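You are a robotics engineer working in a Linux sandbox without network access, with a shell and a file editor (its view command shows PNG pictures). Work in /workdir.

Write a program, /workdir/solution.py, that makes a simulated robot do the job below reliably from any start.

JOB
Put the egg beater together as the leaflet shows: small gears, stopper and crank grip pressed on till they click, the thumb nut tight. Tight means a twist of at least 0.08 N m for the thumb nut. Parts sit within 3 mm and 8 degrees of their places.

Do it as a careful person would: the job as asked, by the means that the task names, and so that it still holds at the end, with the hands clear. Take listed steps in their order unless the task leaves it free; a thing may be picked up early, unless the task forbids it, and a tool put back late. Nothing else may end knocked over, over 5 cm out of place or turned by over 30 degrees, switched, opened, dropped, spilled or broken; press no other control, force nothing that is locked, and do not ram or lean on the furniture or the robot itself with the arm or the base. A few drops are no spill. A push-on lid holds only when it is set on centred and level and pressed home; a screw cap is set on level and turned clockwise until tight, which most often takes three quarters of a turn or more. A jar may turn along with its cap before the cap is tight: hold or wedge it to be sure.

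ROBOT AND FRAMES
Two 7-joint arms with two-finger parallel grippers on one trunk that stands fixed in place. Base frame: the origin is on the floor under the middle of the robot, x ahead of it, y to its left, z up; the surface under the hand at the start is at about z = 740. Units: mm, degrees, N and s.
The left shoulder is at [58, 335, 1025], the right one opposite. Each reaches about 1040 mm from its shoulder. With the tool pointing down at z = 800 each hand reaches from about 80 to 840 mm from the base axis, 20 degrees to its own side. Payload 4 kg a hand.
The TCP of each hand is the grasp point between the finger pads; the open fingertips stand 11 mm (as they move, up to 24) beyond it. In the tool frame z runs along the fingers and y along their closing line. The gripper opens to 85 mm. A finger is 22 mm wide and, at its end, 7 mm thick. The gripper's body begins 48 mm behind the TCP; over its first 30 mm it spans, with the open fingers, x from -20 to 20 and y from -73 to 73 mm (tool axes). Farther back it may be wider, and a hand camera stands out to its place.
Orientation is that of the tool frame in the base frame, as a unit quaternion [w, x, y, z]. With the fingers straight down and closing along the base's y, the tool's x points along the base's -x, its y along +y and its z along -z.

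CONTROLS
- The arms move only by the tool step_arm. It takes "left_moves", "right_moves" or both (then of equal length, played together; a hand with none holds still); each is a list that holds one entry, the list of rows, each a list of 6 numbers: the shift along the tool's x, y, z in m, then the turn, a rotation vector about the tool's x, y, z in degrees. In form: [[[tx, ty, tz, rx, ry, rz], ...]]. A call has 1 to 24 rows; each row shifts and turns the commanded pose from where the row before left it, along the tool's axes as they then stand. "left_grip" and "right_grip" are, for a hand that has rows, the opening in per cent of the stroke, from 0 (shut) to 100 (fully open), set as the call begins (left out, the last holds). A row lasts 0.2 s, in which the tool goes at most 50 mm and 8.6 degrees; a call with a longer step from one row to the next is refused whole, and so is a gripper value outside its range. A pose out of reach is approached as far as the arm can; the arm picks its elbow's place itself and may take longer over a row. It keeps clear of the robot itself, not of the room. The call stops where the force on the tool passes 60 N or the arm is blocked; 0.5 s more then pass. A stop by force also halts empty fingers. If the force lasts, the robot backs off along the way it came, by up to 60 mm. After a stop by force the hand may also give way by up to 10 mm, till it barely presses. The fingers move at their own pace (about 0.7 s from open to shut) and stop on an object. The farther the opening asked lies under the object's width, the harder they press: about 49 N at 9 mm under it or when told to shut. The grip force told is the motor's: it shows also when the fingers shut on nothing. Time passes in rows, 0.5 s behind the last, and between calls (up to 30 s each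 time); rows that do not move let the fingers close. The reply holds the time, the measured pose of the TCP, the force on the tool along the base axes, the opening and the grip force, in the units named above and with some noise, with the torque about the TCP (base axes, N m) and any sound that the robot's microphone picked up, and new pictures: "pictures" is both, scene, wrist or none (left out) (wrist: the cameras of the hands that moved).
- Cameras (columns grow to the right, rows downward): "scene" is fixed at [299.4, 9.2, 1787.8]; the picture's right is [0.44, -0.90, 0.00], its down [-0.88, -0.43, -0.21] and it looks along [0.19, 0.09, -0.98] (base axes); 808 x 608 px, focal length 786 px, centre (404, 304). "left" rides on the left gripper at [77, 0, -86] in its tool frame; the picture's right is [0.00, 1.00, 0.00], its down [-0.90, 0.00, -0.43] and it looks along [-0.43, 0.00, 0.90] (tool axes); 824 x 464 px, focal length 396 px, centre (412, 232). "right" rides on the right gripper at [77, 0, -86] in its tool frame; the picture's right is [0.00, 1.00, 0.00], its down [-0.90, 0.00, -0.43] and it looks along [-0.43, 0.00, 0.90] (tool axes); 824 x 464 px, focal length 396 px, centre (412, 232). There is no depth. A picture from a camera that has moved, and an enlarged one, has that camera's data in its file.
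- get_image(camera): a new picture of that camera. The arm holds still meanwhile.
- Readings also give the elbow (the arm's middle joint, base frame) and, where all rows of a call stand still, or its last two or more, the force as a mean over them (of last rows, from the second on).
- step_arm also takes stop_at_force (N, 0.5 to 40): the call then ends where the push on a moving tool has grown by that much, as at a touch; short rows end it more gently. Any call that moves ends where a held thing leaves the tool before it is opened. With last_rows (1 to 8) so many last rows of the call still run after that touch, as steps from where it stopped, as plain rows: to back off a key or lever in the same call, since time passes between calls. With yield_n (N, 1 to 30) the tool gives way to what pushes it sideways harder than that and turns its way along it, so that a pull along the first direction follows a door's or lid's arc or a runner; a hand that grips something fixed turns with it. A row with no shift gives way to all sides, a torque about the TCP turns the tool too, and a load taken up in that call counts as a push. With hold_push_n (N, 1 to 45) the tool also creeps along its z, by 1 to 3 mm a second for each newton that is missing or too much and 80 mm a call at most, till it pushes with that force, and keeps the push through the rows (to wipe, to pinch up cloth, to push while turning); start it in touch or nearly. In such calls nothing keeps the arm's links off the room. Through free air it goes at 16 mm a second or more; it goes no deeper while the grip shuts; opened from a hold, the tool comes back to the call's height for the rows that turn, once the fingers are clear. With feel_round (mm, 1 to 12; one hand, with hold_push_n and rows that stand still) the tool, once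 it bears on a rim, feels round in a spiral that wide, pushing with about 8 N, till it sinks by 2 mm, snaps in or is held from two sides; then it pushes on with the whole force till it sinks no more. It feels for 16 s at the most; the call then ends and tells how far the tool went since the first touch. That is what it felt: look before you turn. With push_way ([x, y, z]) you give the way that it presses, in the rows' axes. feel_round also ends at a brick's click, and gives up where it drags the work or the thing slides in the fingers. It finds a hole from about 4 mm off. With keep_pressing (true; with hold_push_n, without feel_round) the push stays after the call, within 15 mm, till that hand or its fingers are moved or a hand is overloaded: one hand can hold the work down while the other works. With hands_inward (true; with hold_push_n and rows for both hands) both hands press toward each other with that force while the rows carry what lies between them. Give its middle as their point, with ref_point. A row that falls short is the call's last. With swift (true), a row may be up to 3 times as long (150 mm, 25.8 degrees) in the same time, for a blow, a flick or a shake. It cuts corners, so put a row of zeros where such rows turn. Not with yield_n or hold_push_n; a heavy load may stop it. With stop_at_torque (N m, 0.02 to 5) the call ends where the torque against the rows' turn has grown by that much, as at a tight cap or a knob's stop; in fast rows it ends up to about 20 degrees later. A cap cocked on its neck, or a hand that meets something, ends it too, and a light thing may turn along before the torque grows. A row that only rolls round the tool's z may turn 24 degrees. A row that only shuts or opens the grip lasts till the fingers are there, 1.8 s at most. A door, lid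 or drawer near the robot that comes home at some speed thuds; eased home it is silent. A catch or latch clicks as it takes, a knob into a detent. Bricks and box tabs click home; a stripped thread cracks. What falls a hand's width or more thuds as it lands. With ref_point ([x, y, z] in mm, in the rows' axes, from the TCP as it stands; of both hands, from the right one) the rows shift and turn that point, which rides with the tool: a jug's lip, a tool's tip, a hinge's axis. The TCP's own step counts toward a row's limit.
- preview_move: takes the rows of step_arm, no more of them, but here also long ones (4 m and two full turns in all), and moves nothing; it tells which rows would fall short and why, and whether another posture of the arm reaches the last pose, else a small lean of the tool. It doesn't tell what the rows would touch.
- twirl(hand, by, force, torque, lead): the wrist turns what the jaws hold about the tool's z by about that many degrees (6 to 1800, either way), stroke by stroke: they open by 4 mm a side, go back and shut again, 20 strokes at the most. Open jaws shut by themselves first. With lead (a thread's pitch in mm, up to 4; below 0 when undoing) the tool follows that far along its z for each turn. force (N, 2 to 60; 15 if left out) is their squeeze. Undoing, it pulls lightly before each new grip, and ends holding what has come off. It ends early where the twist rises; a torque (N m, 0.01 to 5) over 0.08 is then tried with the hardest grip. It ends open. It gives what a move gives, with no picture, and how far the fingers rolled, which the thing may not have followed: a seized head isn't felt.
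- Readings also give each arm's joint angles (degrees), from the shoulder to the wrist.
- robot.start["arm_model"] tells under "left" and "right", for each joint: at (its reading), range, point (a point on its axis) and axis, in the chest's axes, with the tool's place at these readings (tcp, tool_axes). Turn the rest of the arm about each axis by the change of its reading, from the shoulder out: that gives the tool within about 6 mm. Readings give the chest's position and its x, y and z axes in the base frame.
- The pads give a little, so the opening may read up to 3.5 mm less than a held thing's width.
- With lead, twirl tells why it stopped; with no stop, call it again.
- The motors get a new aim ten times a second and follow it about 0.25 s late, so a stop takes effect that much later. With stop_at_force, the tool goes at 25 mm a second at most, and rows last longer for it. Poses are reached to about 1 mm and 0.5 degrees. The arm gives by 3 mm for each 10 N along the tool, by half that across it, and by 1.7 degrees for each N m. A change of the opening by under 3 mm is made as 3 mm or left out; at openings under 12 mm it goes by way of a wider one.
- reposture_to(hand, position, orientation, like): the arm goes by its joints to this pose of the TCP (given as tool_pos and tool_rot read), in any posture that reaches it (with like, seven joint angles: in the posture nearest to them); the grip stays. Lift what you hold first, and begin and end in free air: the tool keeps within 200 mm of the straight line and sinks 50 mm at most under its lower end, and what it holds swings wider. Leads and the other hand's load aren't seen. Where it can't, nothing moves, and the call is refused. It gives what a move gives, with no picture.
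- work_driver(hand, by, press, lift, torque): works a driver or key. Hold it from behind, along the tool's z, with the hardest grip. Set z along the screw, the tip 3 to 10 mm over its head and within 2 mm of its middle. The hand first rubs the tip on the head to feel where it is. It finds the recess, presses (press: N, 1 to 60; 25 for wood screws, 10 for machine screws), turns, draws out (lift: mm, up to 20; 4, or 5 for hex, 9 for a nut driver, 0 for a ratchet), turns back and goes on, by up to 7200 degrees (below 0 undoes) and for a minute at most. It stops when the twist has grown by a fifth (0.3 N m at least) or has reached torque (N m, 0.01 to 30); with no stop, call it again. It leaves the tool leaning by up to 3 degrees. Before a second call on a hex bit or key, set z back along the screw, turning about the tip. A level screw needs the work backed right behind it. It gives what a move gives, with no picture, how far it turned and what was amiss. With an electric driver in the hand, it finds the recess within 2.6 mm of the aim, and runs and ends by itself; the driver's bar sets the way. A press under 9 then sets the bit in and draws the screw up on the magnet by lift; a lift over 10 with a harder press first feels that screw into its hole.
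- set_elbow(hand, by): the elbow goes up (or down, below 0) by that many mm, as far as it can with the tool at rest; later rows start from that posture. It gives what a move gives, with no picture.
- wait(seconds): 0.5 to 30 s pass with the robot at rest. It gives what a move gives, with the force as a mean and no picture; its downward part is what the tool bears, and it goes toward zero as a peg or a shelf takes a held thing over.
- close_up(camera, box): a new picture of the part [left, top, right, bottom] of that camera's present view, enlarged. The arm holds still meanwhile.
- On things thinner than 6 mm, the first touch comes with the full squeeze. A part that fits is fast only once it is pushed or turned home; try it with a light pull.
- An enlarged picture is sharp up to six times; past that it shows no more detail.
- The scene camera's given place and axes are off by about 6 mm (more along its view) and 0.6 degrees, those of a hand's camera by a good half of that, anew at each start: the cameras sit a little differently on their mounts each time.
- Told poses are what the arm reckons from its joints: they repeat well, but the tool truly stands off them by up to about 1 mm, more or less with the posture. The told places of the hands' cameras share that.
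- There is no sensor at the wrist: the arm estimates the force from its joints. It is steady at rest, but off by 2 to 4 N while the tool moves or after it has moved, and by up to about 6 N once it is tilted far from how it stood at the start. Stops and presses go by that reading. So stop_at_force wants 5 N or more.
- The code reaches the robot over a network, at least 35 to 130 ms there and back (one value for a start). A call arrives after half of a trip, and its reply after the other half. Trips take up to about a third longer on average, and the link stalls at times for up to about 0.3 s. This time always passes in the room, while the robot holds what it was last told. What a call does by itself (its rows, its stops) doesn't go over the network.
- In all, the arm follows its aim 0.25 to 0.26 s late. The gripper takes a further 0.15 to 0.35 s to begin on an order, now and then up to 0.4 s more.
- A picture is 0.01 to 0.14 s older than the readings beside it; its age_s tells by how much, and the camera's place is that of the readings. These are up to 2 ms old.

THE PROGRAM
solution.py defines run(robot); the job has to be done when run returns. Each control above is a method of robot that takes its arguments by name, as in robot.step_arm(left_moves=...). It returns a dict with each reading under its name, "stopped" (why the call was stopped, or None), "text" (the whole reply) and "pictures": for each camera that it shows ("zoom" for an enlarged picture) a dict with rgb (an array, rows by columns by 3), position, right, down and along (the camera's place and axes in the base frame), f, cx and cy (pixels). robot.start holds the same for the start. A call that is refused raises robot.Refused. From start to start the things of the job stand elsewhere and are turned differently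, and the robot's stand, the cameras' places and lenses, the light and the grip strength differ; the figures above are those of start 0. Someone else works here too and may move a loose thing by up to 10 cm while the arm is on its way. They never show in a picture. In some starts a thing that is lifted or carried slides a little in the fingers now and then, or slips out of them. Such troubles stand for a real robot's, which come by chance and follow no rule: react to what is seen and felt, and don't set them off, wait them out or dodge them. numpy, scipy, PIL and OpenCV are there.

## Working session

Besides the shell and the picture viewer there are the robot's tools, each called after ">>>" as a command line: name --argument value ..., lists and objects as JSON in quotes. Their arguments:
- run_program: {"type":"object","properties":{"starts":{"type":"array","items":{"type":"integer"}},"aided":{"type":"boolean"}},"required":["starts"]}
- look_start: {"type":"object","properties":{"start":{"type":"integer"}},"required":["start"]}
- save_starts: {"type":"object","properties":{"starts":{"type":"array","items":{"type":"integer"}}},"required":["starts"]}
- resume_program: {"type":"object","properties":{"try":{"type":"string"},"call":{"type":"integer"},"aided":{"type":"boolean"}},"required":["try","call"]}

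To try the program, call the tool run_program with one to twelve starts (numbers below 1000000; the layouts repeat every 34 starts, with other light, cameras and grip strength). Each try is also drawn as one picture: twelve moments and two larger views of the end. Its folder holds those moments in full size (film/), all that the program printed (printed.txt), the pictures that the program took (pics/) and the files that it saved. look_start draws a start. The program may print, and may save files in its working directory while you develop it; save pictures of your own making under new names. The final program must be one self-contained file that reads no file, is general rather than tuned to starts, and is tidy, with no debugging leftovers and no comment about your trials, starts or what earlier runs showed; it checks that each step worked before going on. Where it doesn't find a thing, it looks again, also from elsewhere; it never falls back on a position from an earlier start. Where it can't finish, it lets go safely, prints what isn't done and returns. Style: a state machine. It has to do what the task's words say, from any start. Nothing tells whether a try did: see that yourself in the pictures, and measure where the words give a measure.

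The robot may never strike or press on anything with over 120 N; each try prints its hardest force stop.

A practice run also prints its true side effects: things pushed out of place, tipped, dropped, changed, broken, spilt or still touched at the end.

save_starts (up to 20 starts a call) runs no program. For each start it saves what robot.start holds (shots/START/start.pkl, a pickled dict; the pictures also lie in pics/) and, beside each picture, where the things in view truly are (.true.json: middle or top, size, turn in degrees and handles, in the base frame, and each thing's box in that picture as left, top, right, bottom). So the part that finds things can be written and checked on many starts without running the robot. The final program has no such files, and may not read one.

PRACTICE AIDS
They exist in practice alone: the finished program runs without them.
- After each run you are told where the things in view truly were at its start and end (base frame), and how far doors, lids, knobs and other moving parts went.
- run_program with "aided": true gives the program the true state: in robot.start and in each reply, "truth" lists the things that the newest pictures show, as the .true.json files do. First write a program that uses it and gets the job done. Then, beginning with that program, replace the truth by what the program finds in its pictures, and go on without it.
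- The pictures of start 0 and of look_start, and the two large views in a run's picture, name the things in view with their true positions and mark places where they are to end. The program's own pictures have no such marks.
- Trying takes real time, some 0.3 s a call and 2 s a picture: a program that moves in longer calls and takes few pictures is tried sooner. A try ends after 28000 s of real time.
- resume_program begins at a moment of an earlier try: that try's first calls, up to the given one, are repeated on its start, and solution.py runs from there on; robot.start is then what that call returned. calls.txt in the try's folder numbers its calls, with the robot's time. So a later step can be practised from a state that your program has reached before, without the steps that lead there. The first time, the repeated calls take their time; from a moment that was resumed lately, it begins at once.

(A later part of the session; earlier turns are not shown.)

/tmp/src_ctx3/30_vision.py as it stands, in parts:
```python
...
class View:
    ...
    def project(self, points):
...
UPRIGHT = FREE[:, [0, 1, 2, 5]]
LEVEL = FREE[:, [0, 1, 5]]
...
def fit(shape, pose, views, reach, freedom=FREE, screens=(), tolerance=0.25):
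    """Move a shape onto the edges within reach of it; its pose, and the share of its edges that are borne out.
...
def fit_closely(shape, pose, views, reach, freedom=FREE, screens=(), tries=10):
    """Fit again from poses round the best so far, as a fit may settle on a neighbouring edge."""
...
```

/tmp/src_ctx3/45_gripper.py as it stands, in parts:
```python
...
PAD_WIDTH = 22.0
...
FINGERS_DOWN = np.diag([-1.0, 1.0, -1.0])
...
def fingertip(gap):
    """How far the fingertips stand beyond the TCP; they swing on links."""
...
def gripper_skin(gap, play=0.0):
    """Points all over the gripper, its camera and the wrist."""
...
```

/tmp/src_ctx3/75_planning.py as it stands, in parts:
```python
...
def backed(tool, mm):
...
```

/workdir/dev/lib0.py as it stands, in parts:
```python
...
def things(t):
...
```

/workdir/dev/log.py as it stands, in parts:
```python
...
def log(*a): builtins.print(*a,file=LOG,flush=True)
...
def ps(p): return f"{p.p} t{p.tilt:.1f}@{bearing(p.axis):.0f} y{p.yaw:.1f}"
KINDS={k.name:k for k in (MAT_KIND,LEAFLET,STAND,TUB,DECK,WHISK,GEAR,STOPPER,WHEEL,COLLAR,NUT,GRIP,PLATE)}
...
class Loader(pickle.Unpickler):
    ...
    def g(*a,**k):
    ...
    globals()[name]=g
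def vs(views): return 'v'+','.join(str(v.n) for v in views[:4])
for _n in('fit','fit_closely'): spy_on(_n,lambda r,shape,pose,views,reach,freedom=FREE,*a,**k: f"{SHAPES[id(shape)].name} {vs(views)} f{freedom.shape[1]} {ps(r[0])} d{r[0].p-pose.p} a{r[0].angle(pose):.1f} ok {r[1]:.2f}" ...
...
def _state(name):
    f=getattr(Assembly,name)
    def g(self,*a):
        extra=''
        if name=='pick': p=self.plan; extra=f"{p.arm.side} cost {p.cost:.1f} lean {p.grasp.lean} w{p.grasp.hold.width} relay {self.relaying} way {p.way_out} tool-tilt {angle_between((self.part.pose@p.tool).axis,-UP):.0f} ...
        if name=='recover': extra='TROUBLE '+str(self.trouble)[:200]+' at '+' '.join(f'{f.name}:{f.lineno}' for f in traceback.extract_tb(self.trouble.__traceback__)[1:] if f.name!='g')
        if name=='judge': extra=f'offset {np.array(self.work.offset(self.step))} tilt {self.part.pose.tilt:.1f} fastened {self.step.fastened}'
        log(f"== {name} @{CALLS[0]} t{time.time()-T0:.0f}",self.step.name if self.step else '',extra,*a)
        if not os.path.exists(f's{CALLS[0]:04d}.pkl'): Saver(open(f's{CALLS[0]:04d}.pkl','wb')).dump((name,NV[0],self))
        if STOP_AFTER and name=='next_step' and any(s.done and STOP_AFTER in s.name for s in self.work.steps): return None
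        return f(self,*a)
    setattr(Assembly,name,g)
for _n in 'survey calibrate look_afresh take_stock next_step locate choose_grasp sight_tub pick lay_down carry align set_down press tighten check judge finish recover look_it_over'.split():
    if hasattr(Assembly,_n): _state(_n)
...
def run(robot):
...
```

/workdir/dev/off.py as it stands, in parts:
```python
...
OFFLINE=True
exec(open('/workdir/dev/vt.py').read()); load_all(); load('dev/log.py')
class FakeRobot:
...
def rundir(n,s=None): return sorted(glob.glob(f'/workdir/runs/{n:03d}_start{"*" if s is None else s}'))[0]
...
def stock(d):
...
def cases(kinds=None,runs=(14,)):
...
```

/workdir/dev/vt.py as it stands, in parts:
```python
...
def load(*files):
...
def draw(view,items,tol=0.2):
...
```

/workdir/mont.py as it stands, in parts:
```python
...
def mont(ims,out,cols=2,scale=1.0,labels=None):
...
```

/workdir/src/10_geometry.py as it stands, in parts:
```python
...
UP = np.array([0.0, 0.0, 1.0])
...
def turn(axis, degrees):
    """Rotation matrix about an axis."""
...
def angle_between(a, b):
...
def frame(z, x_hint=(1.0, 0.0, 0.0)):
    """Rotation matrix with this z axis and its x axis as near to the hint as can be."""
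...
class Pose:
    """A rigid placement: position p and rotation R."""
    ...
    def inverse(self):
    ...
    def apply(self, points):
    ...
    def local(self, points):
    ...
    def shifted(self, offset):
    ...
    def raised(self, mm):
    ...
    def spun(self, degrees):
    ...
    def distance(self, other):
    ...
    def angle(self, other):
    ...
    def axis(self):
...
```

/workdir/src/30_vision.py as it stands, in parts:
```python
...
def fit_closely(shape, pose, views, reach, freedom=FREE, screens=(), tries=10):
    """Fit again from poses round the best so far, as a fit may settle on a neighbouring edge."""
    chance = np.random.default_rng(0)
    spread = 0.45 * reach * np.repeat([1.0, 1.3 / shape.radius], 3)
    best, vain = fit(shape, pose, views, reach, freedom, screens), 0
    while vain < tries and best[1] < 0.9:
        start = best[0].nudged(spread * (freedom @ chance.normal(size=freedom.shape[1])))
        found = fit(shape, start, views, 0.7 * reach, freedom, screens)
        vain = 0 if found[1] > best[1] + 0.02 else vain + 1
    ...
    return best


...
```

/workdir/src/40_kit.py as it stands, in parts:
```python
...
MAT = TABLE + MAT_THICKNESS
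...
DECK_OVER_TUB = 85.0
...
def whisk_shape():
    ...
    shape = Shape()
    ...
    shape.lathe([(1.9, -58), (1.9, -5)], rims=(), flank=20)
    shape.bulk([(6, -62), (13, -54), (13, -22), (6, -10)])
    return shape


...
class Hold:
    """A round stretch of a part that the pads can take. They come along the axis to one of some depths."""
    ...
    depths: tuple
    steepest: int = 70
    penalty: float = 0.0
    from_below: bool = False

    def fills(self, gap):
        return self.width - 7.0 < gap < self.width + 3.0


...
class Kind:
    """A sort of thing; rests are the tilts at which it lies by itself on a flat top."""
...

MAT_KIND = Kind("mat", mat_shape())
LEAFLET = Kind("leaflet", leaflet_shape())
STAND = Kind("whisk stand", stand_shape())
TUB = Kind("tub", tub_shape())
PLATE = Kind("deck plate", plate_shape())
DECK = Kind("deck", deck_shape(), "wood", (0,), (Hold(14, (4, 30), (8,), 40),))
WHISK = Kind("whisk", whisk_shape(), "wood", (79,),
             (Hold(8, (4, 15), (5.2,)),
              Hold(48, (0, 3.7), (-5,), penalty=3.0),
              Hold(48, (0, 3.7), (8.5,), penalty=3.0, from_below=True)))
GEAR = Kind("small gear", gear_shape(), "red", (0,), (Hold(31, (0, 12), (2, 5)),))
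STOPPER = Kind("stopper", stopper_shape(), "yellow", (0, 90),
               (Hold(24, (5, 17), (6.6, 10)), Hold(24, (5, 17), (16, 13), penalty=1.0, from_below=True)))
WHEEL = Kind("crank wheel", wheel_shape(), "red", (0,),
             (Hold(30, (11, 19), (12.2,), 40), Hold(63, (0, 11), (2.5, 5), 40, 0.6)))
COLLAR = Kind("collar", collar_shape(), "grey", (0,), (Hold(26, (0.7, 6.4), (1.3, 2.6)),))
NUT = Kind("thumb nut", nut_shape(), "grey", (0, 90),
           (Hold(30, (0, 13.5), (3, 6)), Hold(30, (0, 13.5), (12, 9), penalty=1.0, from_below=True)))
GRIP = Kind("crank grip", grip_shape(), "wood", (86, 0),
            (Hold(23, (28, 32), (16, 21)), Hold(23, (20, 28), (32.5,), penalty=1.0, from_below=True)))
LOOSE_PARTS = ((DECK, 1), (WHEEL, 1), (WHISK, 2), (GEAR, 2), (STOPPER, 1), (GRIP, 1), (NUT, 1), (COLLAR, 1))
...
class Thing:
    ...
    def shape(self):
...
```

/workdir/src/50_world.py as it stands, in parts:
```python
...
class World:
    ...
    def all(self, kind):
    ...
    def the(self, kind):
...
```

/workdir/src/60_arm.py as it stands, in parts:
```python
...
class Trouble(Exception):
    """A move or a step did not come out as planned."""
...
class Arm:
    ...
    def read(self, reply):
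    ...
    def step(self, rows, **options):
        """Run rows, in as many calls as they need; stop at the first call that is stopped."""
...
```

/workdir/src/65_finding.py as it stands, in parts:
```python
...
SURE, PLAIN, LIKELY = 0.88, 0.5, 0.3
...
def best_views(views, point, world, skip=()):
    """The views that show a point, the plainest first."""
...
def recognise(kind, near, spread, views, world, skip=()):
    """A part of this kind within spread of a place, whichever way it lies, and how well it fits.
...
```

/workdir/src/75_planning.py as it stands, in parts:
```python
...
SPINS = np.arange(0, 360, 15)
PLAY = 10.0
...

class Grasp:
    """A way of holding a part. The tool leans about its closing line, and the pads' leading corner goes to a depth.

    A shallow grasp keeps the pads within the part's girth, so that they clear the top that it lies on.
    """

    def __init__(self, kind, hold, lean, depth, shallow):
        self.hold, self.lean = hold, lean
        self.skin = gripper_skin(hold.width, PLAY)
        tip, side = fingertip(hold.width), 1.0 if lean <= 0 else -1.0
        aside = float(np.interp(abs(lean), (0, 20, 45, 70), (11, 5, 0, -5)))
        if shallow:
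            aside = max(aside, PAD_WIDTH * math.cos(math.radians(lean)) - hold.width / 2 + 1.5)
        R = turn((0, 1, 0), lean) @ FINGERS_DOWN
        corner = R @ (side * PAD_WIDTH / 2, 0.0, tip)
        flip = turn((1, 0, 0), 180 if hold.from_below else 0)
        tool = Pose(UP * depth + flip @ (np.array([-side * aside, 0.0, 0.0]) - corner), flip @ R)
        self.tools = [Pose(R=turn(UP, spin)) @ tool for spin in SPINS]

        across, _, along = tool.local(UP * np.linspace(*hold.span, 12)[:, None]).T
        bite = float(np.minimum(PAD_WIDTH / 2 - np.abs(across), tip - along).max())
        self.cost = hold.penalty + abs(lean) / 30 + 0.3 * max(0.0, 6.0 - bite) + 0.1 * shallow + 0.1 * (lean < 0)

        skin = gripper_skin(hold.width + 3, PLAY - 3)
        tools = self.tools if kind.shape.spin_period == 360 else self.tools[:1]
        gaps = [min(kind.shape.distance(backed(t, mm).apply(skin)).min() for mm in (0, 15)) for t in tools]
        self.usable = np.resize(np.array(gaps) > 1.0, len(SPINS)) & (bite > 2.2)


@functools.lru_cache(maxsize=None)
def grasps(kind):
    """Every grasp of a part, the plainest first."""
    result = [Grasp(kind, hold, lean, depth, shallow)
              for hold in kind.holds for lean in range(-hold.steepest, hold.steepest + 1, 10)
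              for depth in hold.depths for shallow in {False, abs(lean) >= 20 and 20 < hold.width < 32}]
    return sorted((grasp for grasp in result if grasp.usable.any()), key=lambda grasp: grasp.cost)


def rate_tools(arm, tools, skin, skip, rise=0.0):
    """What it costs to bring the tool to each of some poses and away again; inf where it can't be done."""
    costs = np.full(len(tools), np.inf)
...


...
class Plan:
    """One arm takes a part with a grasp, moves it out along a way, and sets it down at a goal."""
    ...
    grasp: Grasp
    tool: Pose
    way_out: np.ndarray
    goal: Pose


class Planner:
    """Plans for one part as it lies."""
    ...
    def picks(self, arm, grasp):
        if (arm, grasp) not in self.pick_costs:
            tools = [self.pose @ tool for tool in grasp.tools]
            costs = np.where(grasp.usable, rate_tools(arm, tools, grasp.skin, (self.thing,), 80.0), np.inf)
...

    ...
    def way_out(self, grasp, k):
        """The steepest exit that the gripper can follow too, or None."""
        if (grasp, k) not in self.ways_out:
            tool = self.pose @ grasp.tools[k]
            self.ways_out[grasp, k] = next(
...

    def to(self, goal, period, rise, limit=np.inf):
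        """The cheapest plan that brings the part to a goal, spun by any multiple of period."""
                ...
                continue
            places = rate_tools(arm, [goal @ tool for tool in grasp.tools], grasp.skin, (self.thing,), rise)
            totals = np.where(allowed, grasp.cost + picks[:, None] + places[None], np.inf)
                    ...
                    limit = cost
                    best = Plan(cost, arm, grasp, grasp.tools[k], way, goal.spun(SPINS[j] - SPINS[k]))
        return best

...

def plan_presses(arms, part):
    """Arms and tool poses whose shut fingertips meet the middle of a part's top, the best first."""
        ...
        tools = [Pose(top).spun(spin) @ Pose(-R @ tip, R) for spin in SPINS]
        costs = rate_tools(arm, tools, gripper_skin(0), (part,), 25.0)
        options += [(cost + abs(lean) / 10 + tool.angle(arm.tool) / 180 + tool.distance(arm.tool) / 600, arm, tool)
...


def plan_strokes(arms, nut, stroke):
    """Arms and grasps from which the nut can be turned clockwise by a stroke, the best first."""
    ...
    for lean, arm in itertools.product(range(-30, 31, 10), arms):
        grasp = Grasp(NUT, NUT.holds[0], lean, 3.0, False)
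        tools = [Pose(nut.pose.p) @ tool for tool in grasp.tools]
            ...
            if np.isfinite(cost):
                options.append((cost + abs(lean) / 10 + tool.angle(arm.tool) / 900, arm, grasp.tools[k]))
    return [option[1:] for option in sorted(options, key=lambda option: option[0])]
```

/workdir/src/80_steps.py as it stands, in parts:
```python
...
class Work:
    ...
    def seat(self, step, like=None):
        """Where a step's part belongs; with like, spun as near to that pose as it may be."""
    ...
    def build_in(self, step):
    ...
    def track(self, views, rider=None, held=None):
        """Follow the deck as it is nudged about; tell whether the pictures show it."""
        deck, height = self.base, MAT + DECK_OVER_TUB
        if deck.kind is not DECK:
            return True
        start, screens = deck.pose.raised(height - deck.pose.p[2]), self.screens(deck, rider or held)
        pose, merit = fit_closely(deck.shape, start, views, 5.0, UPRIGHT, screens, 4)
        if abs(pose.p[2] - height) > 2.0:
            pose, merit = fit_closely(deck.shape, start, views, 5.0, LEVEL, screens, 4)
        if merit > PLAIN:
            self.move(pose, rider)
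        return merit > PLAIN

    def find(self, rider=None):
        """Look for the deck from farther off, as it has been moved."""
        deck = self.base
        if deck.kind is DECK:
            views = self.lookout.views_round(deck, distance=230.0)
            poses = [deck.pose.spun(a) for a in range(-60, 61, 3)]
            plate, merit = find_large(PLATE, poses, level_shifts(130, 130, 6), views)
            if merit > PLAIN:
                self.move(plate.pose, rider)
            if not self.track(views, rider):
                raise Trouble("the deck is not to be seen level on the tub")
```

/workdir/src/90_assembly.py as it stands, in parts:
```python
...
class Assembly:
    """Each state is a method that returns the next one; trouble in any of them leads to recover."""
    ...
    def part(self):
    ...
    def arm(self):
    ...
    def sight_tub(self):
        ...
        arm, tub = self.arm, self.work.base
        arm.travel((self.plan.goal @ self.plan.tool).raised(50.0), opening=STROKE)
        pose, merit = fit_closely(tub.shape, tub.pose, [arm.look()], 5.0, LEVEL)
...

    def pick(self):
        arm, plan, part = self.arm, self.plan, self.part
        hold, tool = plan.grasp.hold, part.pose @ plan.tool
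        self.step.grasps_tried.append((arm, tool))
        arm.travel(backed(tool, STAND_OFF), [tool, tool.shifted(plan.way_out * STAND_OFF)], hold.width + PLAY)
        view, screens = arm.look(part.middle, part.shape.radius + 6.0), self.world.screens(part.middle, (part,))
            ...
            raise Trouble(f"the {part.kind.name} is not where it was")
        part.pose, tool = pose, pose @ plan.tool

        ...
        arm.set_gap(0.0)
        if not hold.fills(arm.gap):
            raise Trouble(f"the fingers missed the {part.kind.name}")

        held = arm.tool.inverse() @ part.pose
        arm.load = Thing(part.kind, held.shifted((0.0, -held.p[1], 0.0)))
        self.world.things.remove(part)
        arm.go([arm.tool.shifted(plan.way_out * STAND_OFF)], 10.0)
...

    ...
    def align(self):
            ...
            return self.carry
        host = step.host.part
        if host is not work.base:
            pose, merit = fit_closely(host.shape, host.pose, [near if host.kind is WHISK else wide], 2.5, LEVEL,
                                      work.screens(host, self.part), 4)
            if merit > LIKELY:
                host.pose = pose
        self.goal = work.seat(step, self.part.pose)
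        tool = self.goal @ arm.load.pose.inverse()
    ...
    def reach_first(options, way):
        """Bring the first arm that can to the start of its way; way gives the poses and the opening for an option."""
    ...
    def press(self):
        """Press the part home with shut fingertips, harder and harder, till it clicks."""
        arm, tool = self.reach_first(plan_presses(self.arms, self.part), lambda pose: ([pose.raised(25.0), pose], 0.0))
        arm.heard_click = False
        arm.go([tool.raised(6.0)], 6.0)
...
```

```bash
cd /workdir && python3 - <<'X'
def sub(p,a,b,n=1):
    s=open(p).read(); assert s.count(a)>=1,(p,a); open(p,'w').write(s.replace(a,b) if n==0 else s.replace(a,b,n))
sub('src/30_vision.py',"""    best, vain = fit(shape, pose, views, reach, freedom, screens), 0
    while""","""    best, vain = fit(shape, pose, views, 0.4 * reach, freedom, screens), 0
    if best[1] < 0.9:
        best = max(best, fit(shape, pose, views, reach, freedom, screens), key=lambda result: result[1])
    while""")
sub('src/80_steps.py',"""        deck, height = self.base, MAT + DECK_OVER_TUB
        if deck.kind is not DECK:
            return True
        start, screens = deck.pose.raised(height - deck.pose.p[2]), self.screens(deck, rider or held)
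        pose, merit = fit_closely(deck.shape, start, views, 5.0, UPRIGHT, screens, 4)
        if abs(pose.p[2] - height) > 2.0:
            pose, merit = fit_closely(deck.shape, start, views, 5.0, LEVEL, screens, 4)
        if merit > PLAIN:
""","""        deck = self.base
        if deck.kind is not DECK:
            return True
        start, screens = deck.pose.raised(MAT + DECK_OVER_TUB - deck.pose.p[2]), self.screens(deck, rider or held)
        pose, _ = fit_closely(deck.shape, start, views, 5.0, LEVEL, screens, 5)
        pose, merit = fit(deck.shape, pose, views, 1.5, UPRIGHT, screens)
        if merit > PLAIN:
""")
sub('src/80_steps.py',"""    def find(self, rider=None):""","""    def track_host(self, step, views):
        \"\"\"Follow the part that carries a step's seat, which has some play on the deck.\"\"\"
        host = step.host.part
        if host is not self.base:
            pose, merit = fit_closely(host.shape, host.pose, views, 2.5, LEVEL, self.screens(host, step.part), 4)
            if merit > LIKELY:
                host.pose = pose

    def find(self, rider=None):""")
sub('src/90_assembly.py',"""        host = step.host.part
        if host is not work.base:
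            pose, merit = fit_closely(host.shape, host.pose, [near if host.kind is WHISK else wide], 2.5, LEVEL,
                                      work.screens(host, self.part), 4)
            if merit > LIKELY:
                host.pose = pose
""","""        work.track_host(step, [near if step.host.kind is WHISK else wide])
""")
sub('src/90_assembly.py',"""        if merit > PLAIN:
            part.pose = pose
        seems_right""","""        if merit > PLAIN:
            part.pose = pose
        work.track_host(step, views)
        seems_right""")
# endwise holds
sub('src/40_kit.py',"""    \"\"\"A round stretch of a part that the pads can take. They come along the axis to one of some depths.\"\"\"""",
"""    \"\"\"A round stretch of a part that the pads can take; they come along the axis to one of some depths.

    An endwise hold has the pads on the part's two ends instead, and its depths count from the axis.
    \"\"\"""")
sub('src/40_kit.py',"""    from_below: bool = False
""","""    from_below: bool = False
    endwise: bool = False
""")
sub('src/40_kit.py',"""MAT_KIND = Kind(""","""def end_hold(length):
    return Hold(length, (0, length), (5, 1.5, -2), penalty=2.0, endwise=True)


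MAT_KIND = Kind(""")
sub('src/40_kit.py',"""Hold(24, (5, 17), (16, 13), penalty=1.0, from_below=True)))""","""Hold(24, (5, 17), (16, 13), penalty=1.0, from_below=True),
                end_hold(18)))""")
sub('src/40_kit.py',"""Hold(30, (0, 13.5), (12, 9), penalty=1.0, from_below=True)))""","""Hold(30, (0, 13.5), (12, 9), penalty=1.0, from_below=True), end_hold(15)))""")
sub('src/40_kit.py',"""Hold(23, (20, 28), (32.5,), penalty=1.0, from_below=True)))""","""Hold(23, (20, 28), (32.5,), penalty=1.0, from_below=True), end_hold(34)))""")
s=open('src/75_planning.py').read()
a=s.index('class Grasp:'); b=s.index('def rate_tools')
s=s[:a]+'''class Grasp:
    """A way of holding a part: the tool's pose in the part's frame, at each of the spins about its axis."""

    def __init__(self, kind, hold, tool, cost):
        self.hold, self.cost = hold, hold.penalty + cost
        self.skin = gripper_skin(hold.width, PLAY)
        self.tools = [Pose(R=turn(UP, spin)) @ tool for spin in SPINS]
        skin = gripper_skin(hold.width + 3, PLAY - 3)
        tools = self.tools if kind.shape.spin_period == 360 else self.tools[:1]
        gaps = [min(kind.shape.distance(backed(t, mm).apply(skin)).min() for mm in (0, 15)) for t in tools]
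        self.usable = np.resize(np.array(gaps) > 1.0, len(SPINS)) & np.isfinite(cost)


def round_grasp(kind, hold, lean, depth, shallow=False):
    """The tool leans about its closing line, and the pads' leading corner goes to a depth.

    A shallow grasp keeps the pads within the part's girth, so that they clear the top that it lies on.
    """
    tip, side = fingertip(hold.width), 1.0 if lean <= 0 else -1.0
    aside = float(np.interp(abs(lean), (0, 20, 45, 70), (11, 5, 0, -5)))
    if shallow:
        aside = max(aside, PAD_WIDTH * math.cos(math.radians(lean)) - hold.width / 2 + 1.5)
    R = turn((0, 1, 0), lean) @ FINGERS_DOWN
    corner = R @ (side * PAD_WIDTH / 2, 0.0, tip)
    flip = turn((1, 0, 0), 180 if hold.from_below else 0)
    tool = Pose(UP * depth + flip @ (np.array([-side * aside, 0.0, 0.0]) - corner), flip @ R)
    sideways, _, along = tool.local(UP * np.linspace(*hold.span, 12)[:, None]).T
    bite = float(np.minimum(PAD_WIDTH / 2 - np.abs(sideways), tip - along).max())
    cost = abs(lean) / 30 + 0.3 * max(0.0, 6.0 - bite) + 0.1 * shallow + 0.1 * (lean < 0)
    return Grasp(kind, hold, tool, cost if bite > 2.2 else np.inf)


def end_grasp(kind, hold, depth, side):
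    tool = Pose((fingertip(hold.width) - depth, 0.0, hold.width / 2), frame((-1, 0, 0), (0, side, 0)))
    return Grasp(kind, hold, tool, 0.15 * (max(hold.depths) - depth))


@functools.lru_cache(maxsize=None)
def grasps(kind):
    """Every grasp of a part, the plainest first."""
    result = []
    for hold in kind.holds:
        if hold.endwise:
            result += [end_grasp(kind, hold, depth, side) for depth in hold.depths for side in (1, -1)]
        else:
            result += [round_grasp(kind, hold, lean, depth, shallow)
                       for lean in range(-hold.steepest, hold.steepest + 1, 10) for depth in hold.depths
                       for shallow in {False, abs(lean) >= 20 and 20 < hold.width < 32}]
    return sorted((grasp for grasp in result if grasp.usable.any()), key=lambda grasp: grasp.cost)


'''+s[b:]
s=s.replace("grasp = Grasp(NUT, NUT.holds[0], lean, 3.0, False)","grasp = round_grasp(NUT, NUT.holds[0], lean, 3.0)")
open('src/75_planning.py','w').write(s)
sub('src/90_assembly.py',"held.shifted((0.0, -held.p[1], 0.0))","held.shifted((0.0, plan.tool.inverse().p[1] - held.p[1], 0.0))")
sub('dev/log.py',"lean {p.grasp.lean} w{p.grasp.hold.width}","{gdesc(p.grasp)}")
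sub('dev/log.py',"def vs(views)","def gdesc(g): t=g.tools[0]; return f\"w{g.hold.width}{'b' if g.hold.from_below else ''}L{angle_between(t.axis,UP if g.hold.from_below else -UP)*(-1 if t.R[2,0]<0 else 1):.0f}\"\ndef vs(views)")
X
cat > dev/mkw.py <<'X'
# worlds from run 014 close views
exec(open('/workdir/dev/off.py').read())
os.makedirs('/workdir/dev/worlds',exist_ok=True)
cur={}
for d,job,k,t,V in cases():
    s=int(d.split('start')[1])%34
    if s%2!=int(sys.argv[1]): continue
    w=cur.setdefault(s,job.world); w.things=[x for x in w.things if x.kind in(MAT_KIND,LEAFLET,STAND,TUB,DECK) or hasattr(x,'new')]
    if k is DECK: continue
    th,m=recognise(k,np.array(t['centre']),12,V,w); th.new=1; w.things.append(th)
    if m<.7: print(s,k.name,round(m,2))
    pickle.dump([(x.kind.name,x.pose.p,x.pose.R) for x in w.things],open(f'/workdir/dev/worlds/{s:02d}.pkl','wb'))
X
cat > dev/dry.py <<'X'
# dry run of the planner: dry.py [layouts...]
exec(open('/workdir/dev/off.py').read())
def world(s):
    job=Assembly(FakeRobot(s)); job.world.things=[Thing(KINDS[n],Pose(p,R)) for n,p,R in pickle.load(open(f'/workdir/dev/worlds/{s:02d}.pkl','rb'))]
    job.work.steps[0].part=job.world.the(TUB); return job
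def dry(s,until=None):
    job=world(s); out=f'{s}'; t0=time.time()
    while True:
        try: nxt=Assembly.__dict__['next_step'].raw(job)
        except Trouble: out+=' | MISSING '+job.step.kind.name; job.step.done=True; job.step.part=Thing(job.step.kind,job.work.seat(job.step)); continue
        if job.step is None: break
        if until and until in job.step.name: return job
        st=job.step; out+=f' |{st.kind.name.split()[-1][:2]}'
        for _ in range(4):
            try: nxt=Assembly.__dict__['choose_grasp'].raw(job)
            except Trouble: out+=' NONE'; job.part.pose=job.work.seat(st); break
            if nxt.__name__=='locate': out+=' twin'; continue
            p=job.plan; job.part.pose=p.goal
            if p.cost>4.5 or job.relaying or p.way_out[2]<.99: out+=f" {'R' if job.relaying else ''}{p.arm.side[0]}{gdesc(p.grasp)}:{p.cost:.1f}{'' if p.way_out[2]>.99 else 'w'}"
            if not job.relaying: break
        job.relaying=False
        if st.fastening=='press' and not plan_presses(job.arms,job.part): out+=' NOPRESS'
        if st.fastening=='screw' and not plan_strokes(job.arms,job.part,job.TURN): out+=' NOSTROKE'
        job.work.build_in(st)
    print(out,f't{time.time()-t0:.0f}',flush=True)
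if __name__=='__main__' and sys.argv[0].endswith('dry.py'):
    for s in sys.argv[1:]: dry(int(s))
X
python3 - <<'X'
p='/workdir/dev/log.py'; s=open(p).read()
s=s.replace("    setattr(Assembly,name,g)\n","    g.raw=f; g.__name__=name; setattr(Assembly,name,g)\n"); open(p,'w').write(s)
X
python3 dev/names.py; (python3 dev/mkw.py 0 & python3 dev/mkw.py 1; wait) 2>&1 | tail; ls dev/worlds
```

```text
unused ['__matmul__']
long []
Traceback (most recent call last):
  File "/workdir/dev/mkw.py", line 10, in <module>
    th,m=recognise(k,np.array(t['centre']),12,V,w); th.new=1; w.things.append(th)
                                                    ^^^^^^
AttributeError: 'NoneType' object has no attribute 'new' and no __dict__ for setting new attributes
05.pkl
10.pkl
15.pkl
16.pkl
17.pkl
25.pkl
31.pkl
```

```bash
cd /workdir && sed -i 's/th,m=recognise(k,np.array(t\[.centre.\]),12,V,w); th.new=1/th,m=recognise(k,np.array(t["centre"]),12,V,w)\n    if th is None: print(s,k.name,"none"); continue\n    th.new=1/' dev/mkw.py && python3 dev/mkw.py 0 | tail; ls dev/worlds | tr '\n' ' '; (python3 dev/dry.py 4 5 10 11 15 16 & python3 dev/dry.py 17 18 25 26 30 31; wait) 2>&1 | cut -c1-400
```

```text
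16 whisk none
05.pkl 10.pkl 15.pkl 16.pkl 17.pkl 25.pkl 26.pkl 31.pkl Traceback (most recent call last):
  File "/workdir/dev/dry.py", line 27, in <module>
    for s in sys.argv[1:]: dry(int(s))
                           ~~~^^^^^^^^
  File "/workdir/dev/dry.py", line 7, in dry
    job=world(s); out=f'{s}'; t0=time.time()
  File "/workdir/dev/dry.py", line 4, in world
    job=Assembly(FakeRobot(s)); job.world.things=[Thing(KINDS[n],Pose(p,R)) for n,p,R in pickle.load(open(f'/workdir/dev/worlds/{s:02d}.pkl','rb'))]
                                                                                                     ~~~~^^^^^^^^^^^^^^^^^^^^^^^^^^^^^^^^^^^^^^^^^
FileNotFoundError: [Errno 2] No such file or directory: '/workdir/dev/worlds/04.pkl'
17 |de |wh rw8L60:5.0 |wh NONE |ge NOPRESS |ge NOPRESS |st |wh |co |nu |gr t9
Traceback (most recent call last):
  File "/workdir/dev/dry.py", line 27, in <module>
    for s in sys.argv[1:]: dry(int(s))
                           ~~~^^^^^^^^
  File "/workdir/dev/dry.py", line 7, in dry
    job=world(s); out=f'{s}'; t0=time.time()
  File "/workdir/dev/dry.py", line 4, in world
    job=Assembly(FakeRobot(s)); job.world.things=[Thing(KINDS[n],Pose(p,R)) for n,p,R in pickle.load(open(f'/workdir/dev/worlds/{s:02d}.pkl','rb'))]
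                                                                                                     ~~~~^^^^^^^^^^^^^^^^^^^^^^^^^^^^^^^^^^^^^^^^^
FileNotFoundError: [Errno 2] No such file or directory: '/workdir/dev/worlds/18.pkl'
```

```bash
cd /workdir && python3 - <<'X'
def sub(p,a,b,n=1):
    s=open(p).read(); assert s.count(a)>=1,(p,a); open(p,'w').write(s.replace(a,b,n))
sub('src/75_planning.py','def plan_presses(arms, part):','def plan_presses(arms, part, host):')
sub('src/75_planning.py','gripper_skin(0), (part,), 25.0)','gripper_skin(0), (part, host), 25.0)')
sub('src/90_assembly.py','''        arm, tool = self.reach_first(plan_presses(self.arms, self.part), lambda pose: ([pose.raised(25.0), pose], 0.0))
''','''        arm, tool = self.reach_first(plan_presses(self.arms, self.part, self.step.host.part),
                                     lambda pose: ([pose.raised(25.0), pose], 0.0))
''')
sub('dev/dry.py','plan_presses(job.arms,job.part)','plan_presses(job.arms,job.part,st.host.part)')
X
cat > dev/sub.py <<'X'
def sub(p,a,b,n=1):
    p='/workdir/'+p; s=open(p).read(); assert s.count(a)>=1,(p,a); open(p,'w').write(s.replace(a,b,n))
X
(python3 dev/dry.py 5 10 15 16 & python3 dev/dry.py 17 25 26 31; wait) 2>&1 | cut -c1-400
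```

```text
17 |de |wh rw8L60:5.0 |wh NONE |ge |ge |st |wh |co |nu |gr t10
5 |de |wh |wh |ge |ge |st NONE |wh |co |nu |gr Rlw34L90:2.2 t27
10 |de |wh |wh |ge |ge |st |wh |co |nu |gr t10
25 |de |wh Rrw48bL-70:6.7 |wh rw8L60:5.6 |ge |ge |st |wh |co |nu |gr Rlw34L90:2.7 t35
15 |de |wh Rrw48bL-70:7.9 |wh |ge |ge |st lw24L-70:5.2 |wh |co |nu |gr t16
26 |de |wh twin |wh NONE |ge |ge |st |wh |co |nu |gr NONE t9
16 |de |wh NONE | MISSING whisk |ge |ge |st |wh |co |nu |gr Rrw34L90:2.0 t25
31 |de |wh |wh NONE |ge |ge |st |wh |co |nu |gr Rlw34L90:4.2 t25
```

```bash
cd /workdir && cat > dev/x1.py <<'X'
exec(open('/workdir/dev/dry.py').read())
ims=[];lab=[]
for s,kind in ((17,WHISK),(5,STOPPER),(26,WHISK),(26,GRIP),(16,WHISK),(31,WHISK)):
    job=world(s); d=rundir(14,s); V=stock(d).lookout.views
    for th in job.world.all(kind):
        if kind is WHISK and Planner(th,job.arms).to(job.world.the(TUB).pose@Pose((44,0,85)),15,70) is not None: continue
        v=best_views(V,th.middle,job.world,(th,))[0]; u=v.project(th.middle); im=draw(v,[(th.shape,th.pose)],1.0)
        M=np.float32([[2.2,0,200-2.2*u[0]],[0,2.2,150-2.2*u[1]]]); ims.append(cv2.warpAffine(v.rgb,M,(400,300),flags=cv2.INTER_CUBIC)); lab.append(f'{s} {ps(th.pose)}')
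        near=sorted([(round(float(o.shape.distance(o.pose.local(th.hull)).min()),1),o.kind.name) for o in job.world.things if o is not th and o.kind is not MAT_KIND])[:3]
        print(s,kind.name,ps(th.pose),near,len(Planner(th,job.arms).exits))
mont(ims,'v/a.png',3,1.0,lab)
X
python3 dev/x1.py
```

```text
17 whisk [ 630.09 -234.94  776.79] t68.4@161 y24.6 [(0.7, 'whisk stand'), (96.8, 'small gear'), (138.8, 'tub')] 10
5 stopper [666.36 -69.94 750.88] t90.4@-1 y-93.9 [(42.5, 'whisk stand'), (52.0, 'crank grip'), (60.1, 'leaflet')] 22
26 whisk [ 689.52 -260.83  771.91] t79.4@3 y-2.4 [(0.6, 'whisk stand'), (34.8, 'tub'), (55.7, 'small gear')] 16
26 crank grip [ 651.76 -179.21  756.66] t85.7@29 y-53.8 [(0.7, 'tub'), (10.4, 'small gear'), (60.9, 'whisk')] 14
16 whisk [ 725.51 -178.79  771.74] t79.4@133 y33.7 [(7.5, 'tub'), (10.0, 'leaflet'), (57.6, 'whisk stand')] 10
31 whisk [ 556.18 -177.55  771.1 ] t74.5@101 y8.5 [(7.5, 'whisk stand'), (72.4, 'whisk'), (78.8, 'leaflet')] 16
```

View /workdir/v/a.png

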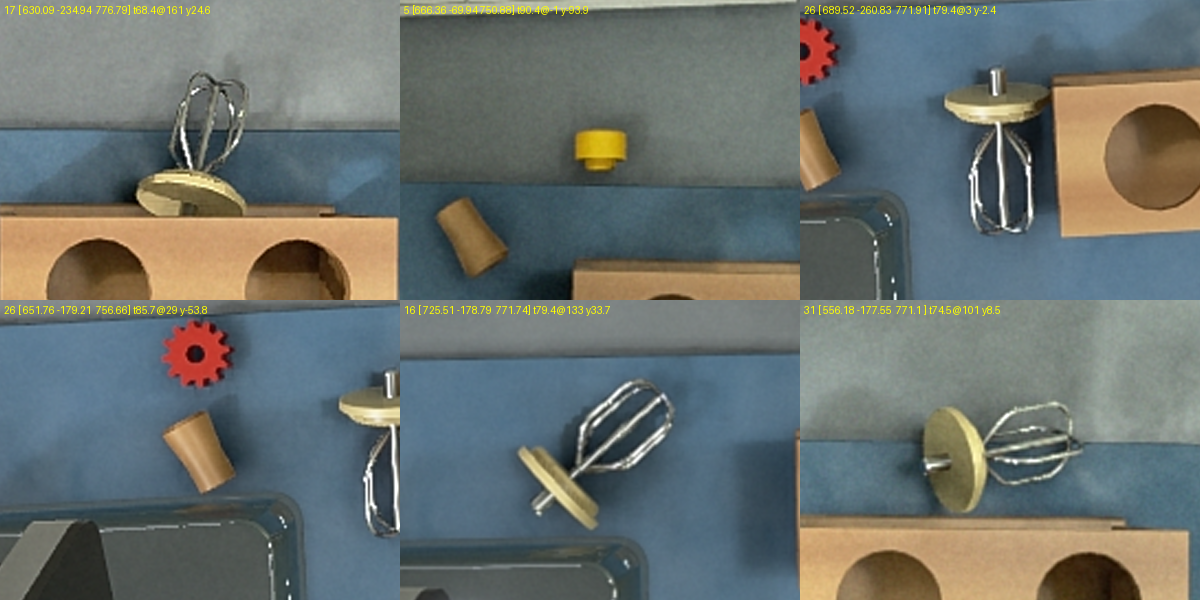

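```bash
cd /workdir && python3 - <<'X'
import sys; sys.path.insert(0,'dev')
from sub import sub
sub('src/40_kit.py',"    steepest: int = 70\n","    leans: range = range(-90, 91, 10)\n")
sub('src/40_kit.py','''def end_hold(length):
    return Hold(length, (0, length), (5, 1.5, -2), penalty=2.0, endwise=True)
''','''def end_hold(low, high, depths=(5, 1.5, -2)):
    return Hold(round(high - low), (low, high), depths, penalty=2.0, endwise=True)


SLIGHT = range(-40, 41, 10)''')
sub('src/40_kit.py','(8,), 40),','(8,), SLIGHT),')
sub('src/40_kit.py','(12.2,), 40), Hold(63, (0, 11), (2.5, 5), 40, 0.6)','(12.2,), SLIGHT), Hold(63, (0, 11), (2.5, 5), SLIGHT, 0.6)')
sub('src/40_kit.py','end_hold(18)','end_hold(0, 18)')
sub('src/40_kit.py','end_hold(15)','end_hold(0, 15.5)')
sub('src/40_kit.py','end_hold(34)','end_hold(0, 34)')
sub('src/40_kit.py','''              Hold(48, (0, 3.7), (8.5,), penalty=3.0, from_below=True)))''','''              Hold(48, (0, 3.7), (8.5,), penalty=3.0, from_below=True),
              Hold(26, (-50, -26), (-26, -36), (-90, -75, -60, 60, 75, 90), 2.5, from_below=True),
              end_hold(-5, 3.7, (-13.5,))))''')
sub('src/40_kit.py',"    leans: range = range(-90, 91, 10)\n","    leans: tuple = tuple(range(-90, 91, 10))\n")
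sub('src/40_kit.py','SLIGHT = range(-40, 41, 10)','SLIGHT = tuple(range(-40, 41, 10))')
s=open('src/75_planning.py').read()
a=s.index('class Grasp:'); b=s.index('def rate_tools')
s=s[:a]+'''class Grasp:
    """A way of holding a part: the tool's pose in the part's frame, at each of the spins about its axis.

    In a skew grasp the fingers come down askew to a lying part, which swings into line as they shut.
    """

    def __init__(self, kind, hold, tool, cost, skew=0.0):
        self.hold, self.cost = hold, hold.penalty + cost + abs(skew) / 20
        play = PLAY + 0.5 * abs(skew)
        self.opening, self.skin = hold.width + play, gripper_skin(hold.width, play)
        pivot = Pose(UP * np.mean(hold.span))
        askew = pivot @ Pose(R=turn((1, 0, 0), skew)) @ pivot.inverse() @ tool
        self.holding, self.taking = ([Pose().spun(spin) @ pose for spin in SPINS] for pose in (tool, askew))
        skin = gripper_skin(hold.width + play - 7.0, 7.0)
        tools = self.taking if kind.shape.spin_period == 360 else self.taking[:1]
        gaps = [min(kind.shape.distance(backed(t, mm).apply(skin)).min() for mm in (0, 15)) for t in tools]
        self.usable = np.resize(np.array(gaps) > 1.0, len(SPINS)) & np.isfinite(cost)


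def round_grasp(kind, hold, lean, depth, shallow=False, skew=0.0):
    """The tool leans about its closing line, and the pads' leading corner goes to a depth.

    A shallow grasp keeps the pads within the part's girth, so that they clear the top that it lies on.
    """
    tip, side = fingertip(hold.width), 1.0 if lean <= 0 else -1.0
    aside = float(np.interp(abs(lean), (0, 20, 45, 70), (11, 5, 0, -5)))
    if shallow:
        aside = max(aside, PAD_WIDTH * math.cos(math.radians(lean)) - hold.width / 2 + 1.5)
    R = turn((0, 1, 0), lean) @ FINGERS_DOWN
    corner = R @ (side * PAD_WIDTH / 2, 0.0, tip)
    flip = turn((1, 0, 0), 180 if hold.from_below else 0)
    tool = Pose(UP * depth + flip @ (np.array([-side * aside, 0.0, 0.0]) - corner), flip @ R)
    sideways, _, along = tool.local(UP * np.linspace(*hold.span, 12)[:, None]).T
    bite = float(np.minimum(PAD_WIDTH / 2 - np.abs(sideways), tip - along).max())
    cost = abs(lean) / 30 + 0.3 * max(0.0, 6.0 - bite) + 0.1 * shallow + 0.1 * (lean < 0)
    return Grasp(kind, hold, tool, cost if bite > 2.2 else np.inf, skew)


def end_grasp(kind, hold, depth, side):
    tool = Pose((fingertip(hold.width) - depth, 0.0, np.mean(hold.span)), frame((-1, 0, 0), (0, side, 0)))
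    return Grasp(kind, hold, tool, 0.15 * (max(hold.depths) - depth))


@functools.lru_cache(maxsize=None)
def grasps(kind):
    """Every grasp of a part, the plainest first."""
    result = []
    for hold in kind.holds:
        if hold.endwise:
            result += [end_grasp(kind, hold, depth, side) for depth in hold.depths for side in (1, -1)]
            continue
        for lean, depth in itertools.product(hold.leans, hold.depths):
            result.append(round_grasp(kind, hold, lean, depth))
            if 20 < hold.width < 32 and 20 <= abs(lean) < 70:
                result.append(round_grasp(kind, hold, lean, depth, shallow=True))
            if 20 < hold.width < 32 and abs(lean) >= 70 and max(kind.rests) > 45:
                result += [round_grasp(kind, hold, lean, depth, skew=skew) for skew in (-30, -15, 15, 30)]
    return sorted((grasp for grasp in result if grasp.usable.any()), key=lambda grasp: grasp.cost)


'''+s[b:]
s=s.replace("tools = [self.pose @ tool for tool in grasp.tools]","tools = [self.pose @ tool for tool in grasp.taking]")
s=s.replace("tool = self.pose @ grasp.tools[k]","tool = self.pose @ grasp.taking[k]")
s=s.replace("places = rate_tools(arm, [goal @ tool for tool in grasp.tools], grasp.skin","places = rate_tools(arm, [goal @ tool for tool in grasp.holding], grasp.skin")
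s=s.replace("best = Plan(cost, arm, grasp, grasp.tools[k], way,","best = Plan(cost, arm, grasp, grasp.taking[k], grasp.holding[k], way,")
s=s.replace("    tool: Pose\n    way_out","    taking: Pose\n    holding: Pose\n    way_out")
s=s.replace("for tool in grasp.tools]","for tool in grasp.holding]").replace("arm, grasp.tools[k]))","arm, grasp.holding[k]))")
open('src/75_planning.py','w').write(s)
sub('src/90_assembly.py',"(self.plan.goal @ self.plan.tool)","(self.plan.goal @ self.plan.holding)")
sub('src/90_assembly.py',"""        hold, tool = plan.grasp.hold, part.pose @ plan.tool
""","""        tool = part.pose @ plan.taking
""")
sub('src/90_assembly.py',"STAND_OFF)], hold.width + PLAY)","STAND_OFF)], plan.grasp.opening)")
sub('src/90_assembly.py',"pose, pose @ plan.tool","pose, pose @ plan.taking")
sub('src/90_assembly.py',"        if not hold.fills(arm.gap):\n            raise Trouble(f\"the fingers missed the {part","        if not plan.grasp.hold.fills(arm.gap):\n            raise Trouble(f\"the fingers missed the {part")
sub('src/90_assembly.py',"""        held = arm.tool.inverse() @ part.pose
        arm.load = Thing(part.kind, held.shifted((0.0, plan.tool.inverse().p[1] - held.p[1], 0.0)))
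""","""        error = arm.tool.inverse() @ tool
        arm.load = Thing(part.kind, plan.holding.inverse().shifted(error.p * (1.0, 0.0, 1.0)))
""")
sub('dev/log.py',"t=g.tools[0]; return f\"","t=g.holding[0]; return f\"{'S' if t.angle(g.taking[0])>1 else ''}")
sub('dev/log.py',"p.tool)","p.taking)")
X
grep -n "\.tools\|plan\.tool" src/*.py; python3 dev/names.py; (python3 dev/dry.py 5 10 15 16 & python3 dev/dry.py 17 25 26 31; wait) 2>&1 | cut -c1-400
```

```text
unused ['__matmul__']
long [1741]
17 |de |wh rw8L60:5.0 |wh Rrw26bL-90:7.4 |ge |ge |st |wh |co |nu |gr t17
25 |de |wh Rrw26bL-90:5.9 |wh rw8L60:5.6 |ge |ge |st |wh |co |nu |gr Rlw34L90:2.7 t43
5 |de |wh |wh |ge |ge |st Rrw24L90:3.7 |wh |co |nu |gr Rlw34L90:2.2 t62
10 |de |wh |wh |ge |ge |st |wh |co |nu |gr t11
26 |de |wh Rrw8L80:4.4 |wh |ge |ge |st |wh |co |nu |gr RrSw23L80:5.4w t44
15 |de |wh Rrw26bL-75:5.7 |wh |ge |ge |st Rlw18L90:2.0 |wh |co |nu |gr t44
31 |de |wh |wh Rrw8L80:4.5 |ge |ge |st |wh |co |nu |gr Rlw34L90:4.2 t33
16 |de |wh NONE | MISSING whisk |ge |ge |st |wh |co |nu |gr Rrw34L90:2.0 t26
```

```bash
cd /workdir && python3 - <<'X'
import sys; sys.path.insert(0,'dev')
from sub import sub
sub('src/40_kit.py',"[(6, -62), (13, -54), (13, -22), (6, -10)]","[(6, -62), (13, -54), (13, -26), (11, -19), (6, -10)]")
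X
sed -n '/^STOPPER/,/^LOOSE/p' src/40_kit.py; cat src/*.py | sed -n 1741p; cat > dev/x1.py <<'X'
exec(open('/workdir/dev/dry.py').read())
for k in (WHISK,GRIP,STOPPER,NUT): print(k.name,len(grasps(k)),[gdesc(g) for g in grasps(k) if g.hold.endwise])
import cProfile,pstats
cProfile.run('dry(16)','/tmp/p'); pstats.Stats('/tmp/p').sort_stats('tottime').print_stats(8)
X
python3 dev/x1.py 2>&1 | cut -c1-200 | grep -v '^$'
```

```text
STOPPER = Kind("stopper", stopper_shape(), "yellow", (0, 90),
               (Hold(24, (5, 17), (6.6, 10)), Hold(24, (5, 17), (16, 13), penalty=1.0, from_below=True),
                end_hold(0, 18)))
WHEEL = Kind("crank wheel", wheel_shape(), "red", (0,),
             (Hold(30, (11, 19), (12.2,), SLIGHT), Hold(63, (0, 11), (2.5, 5), SLIGHT, 0.6)))
COLLAR = Kind("collar", collar_shape(), "grey", (0,), (Hold(26, (0.7, 6.4), (1.3, 2.6)),))
NUT = Kind("thumb nut", nut_shape(), "grey", (0, 90),
           (Hold(30, (0, 13.5), (3, 6)), Hold(30, (0, 13.5), (12, 9), penalty=1.0, from_below=True), end_hold(0, 15.5)))
GRIP = Kind("crank grip", grip_shape(), "wood", (86, 0),
            (Hold(23, (28, 32), (16, 21)), Hold(23, (20, 28), (32.5,), penalty=1.0, from_below=True), end_hold(0, 34)))
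LOOSE_PARTS = ((DECK, 1), (WHEEL, 1), (WHISK, 2), (GEAR, 2), (STOPPER, 1), (GRIP, 1), (NUT, 1), (COLLAR, 1))
                    best = Plan(cost, arm, grasp, grasp.taking[k], grasp.holding[k], way, goal.spun(SPINS[j] - SPINS[k]))
whisk 78 ['w9L90', 'w9L90']
crank grip 161 ['w34L90', 'w34L90', 'w34L90', 'w34L90', 'w34L90', 'w34L90']
stopper 210 ['w18L90', 'w18L90', 'w18L90', 'w18L90', 'w18L90', 'w18L90']
thumb nut 218 ['w16L90', 'w16L90', 'w16L90', 'w16L90', 'w16L90', 'w16L90']
16 |de |wh NONE | MISSING whisk |ge |ge |st |wh |co |nu |gr Rrw34L90:2.0 t31
Thu Dec 31 06:27:42 2026    /tmp/p
         8437741 function calls (8437723 primitive calls) in 31.065 seconds
   Ordered by: internal time
   List reduced from 306 to 8 due to restriction <8>
   ncalls  tottime  percall  cumtime  percall filename:lineno(function)
   624240   10.606    0.000   10.606    0.000 {method 'reduce' of 'numpy.ufunc' objects}
     2722   10.036    0.004   23.989    0.009 src/50_world.py:66(distances)
    34885    1.943    0.000    8.955    0.000 src/20_shapes.py:163(distance)
    74214    1.111    0.000    1.126    0.000 src/10_geometry.py:68(apply)
   158327    0.719    0.000    6.401    0.000 src/20_shapes.py:23(excess_distance)
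    54148    0.533    0.000    2.435    0.000 src/60_arm.py:83(strain)
   180959    0.479    0.000    1.340    0.000 src/10_geometry.py:19(unit)
```

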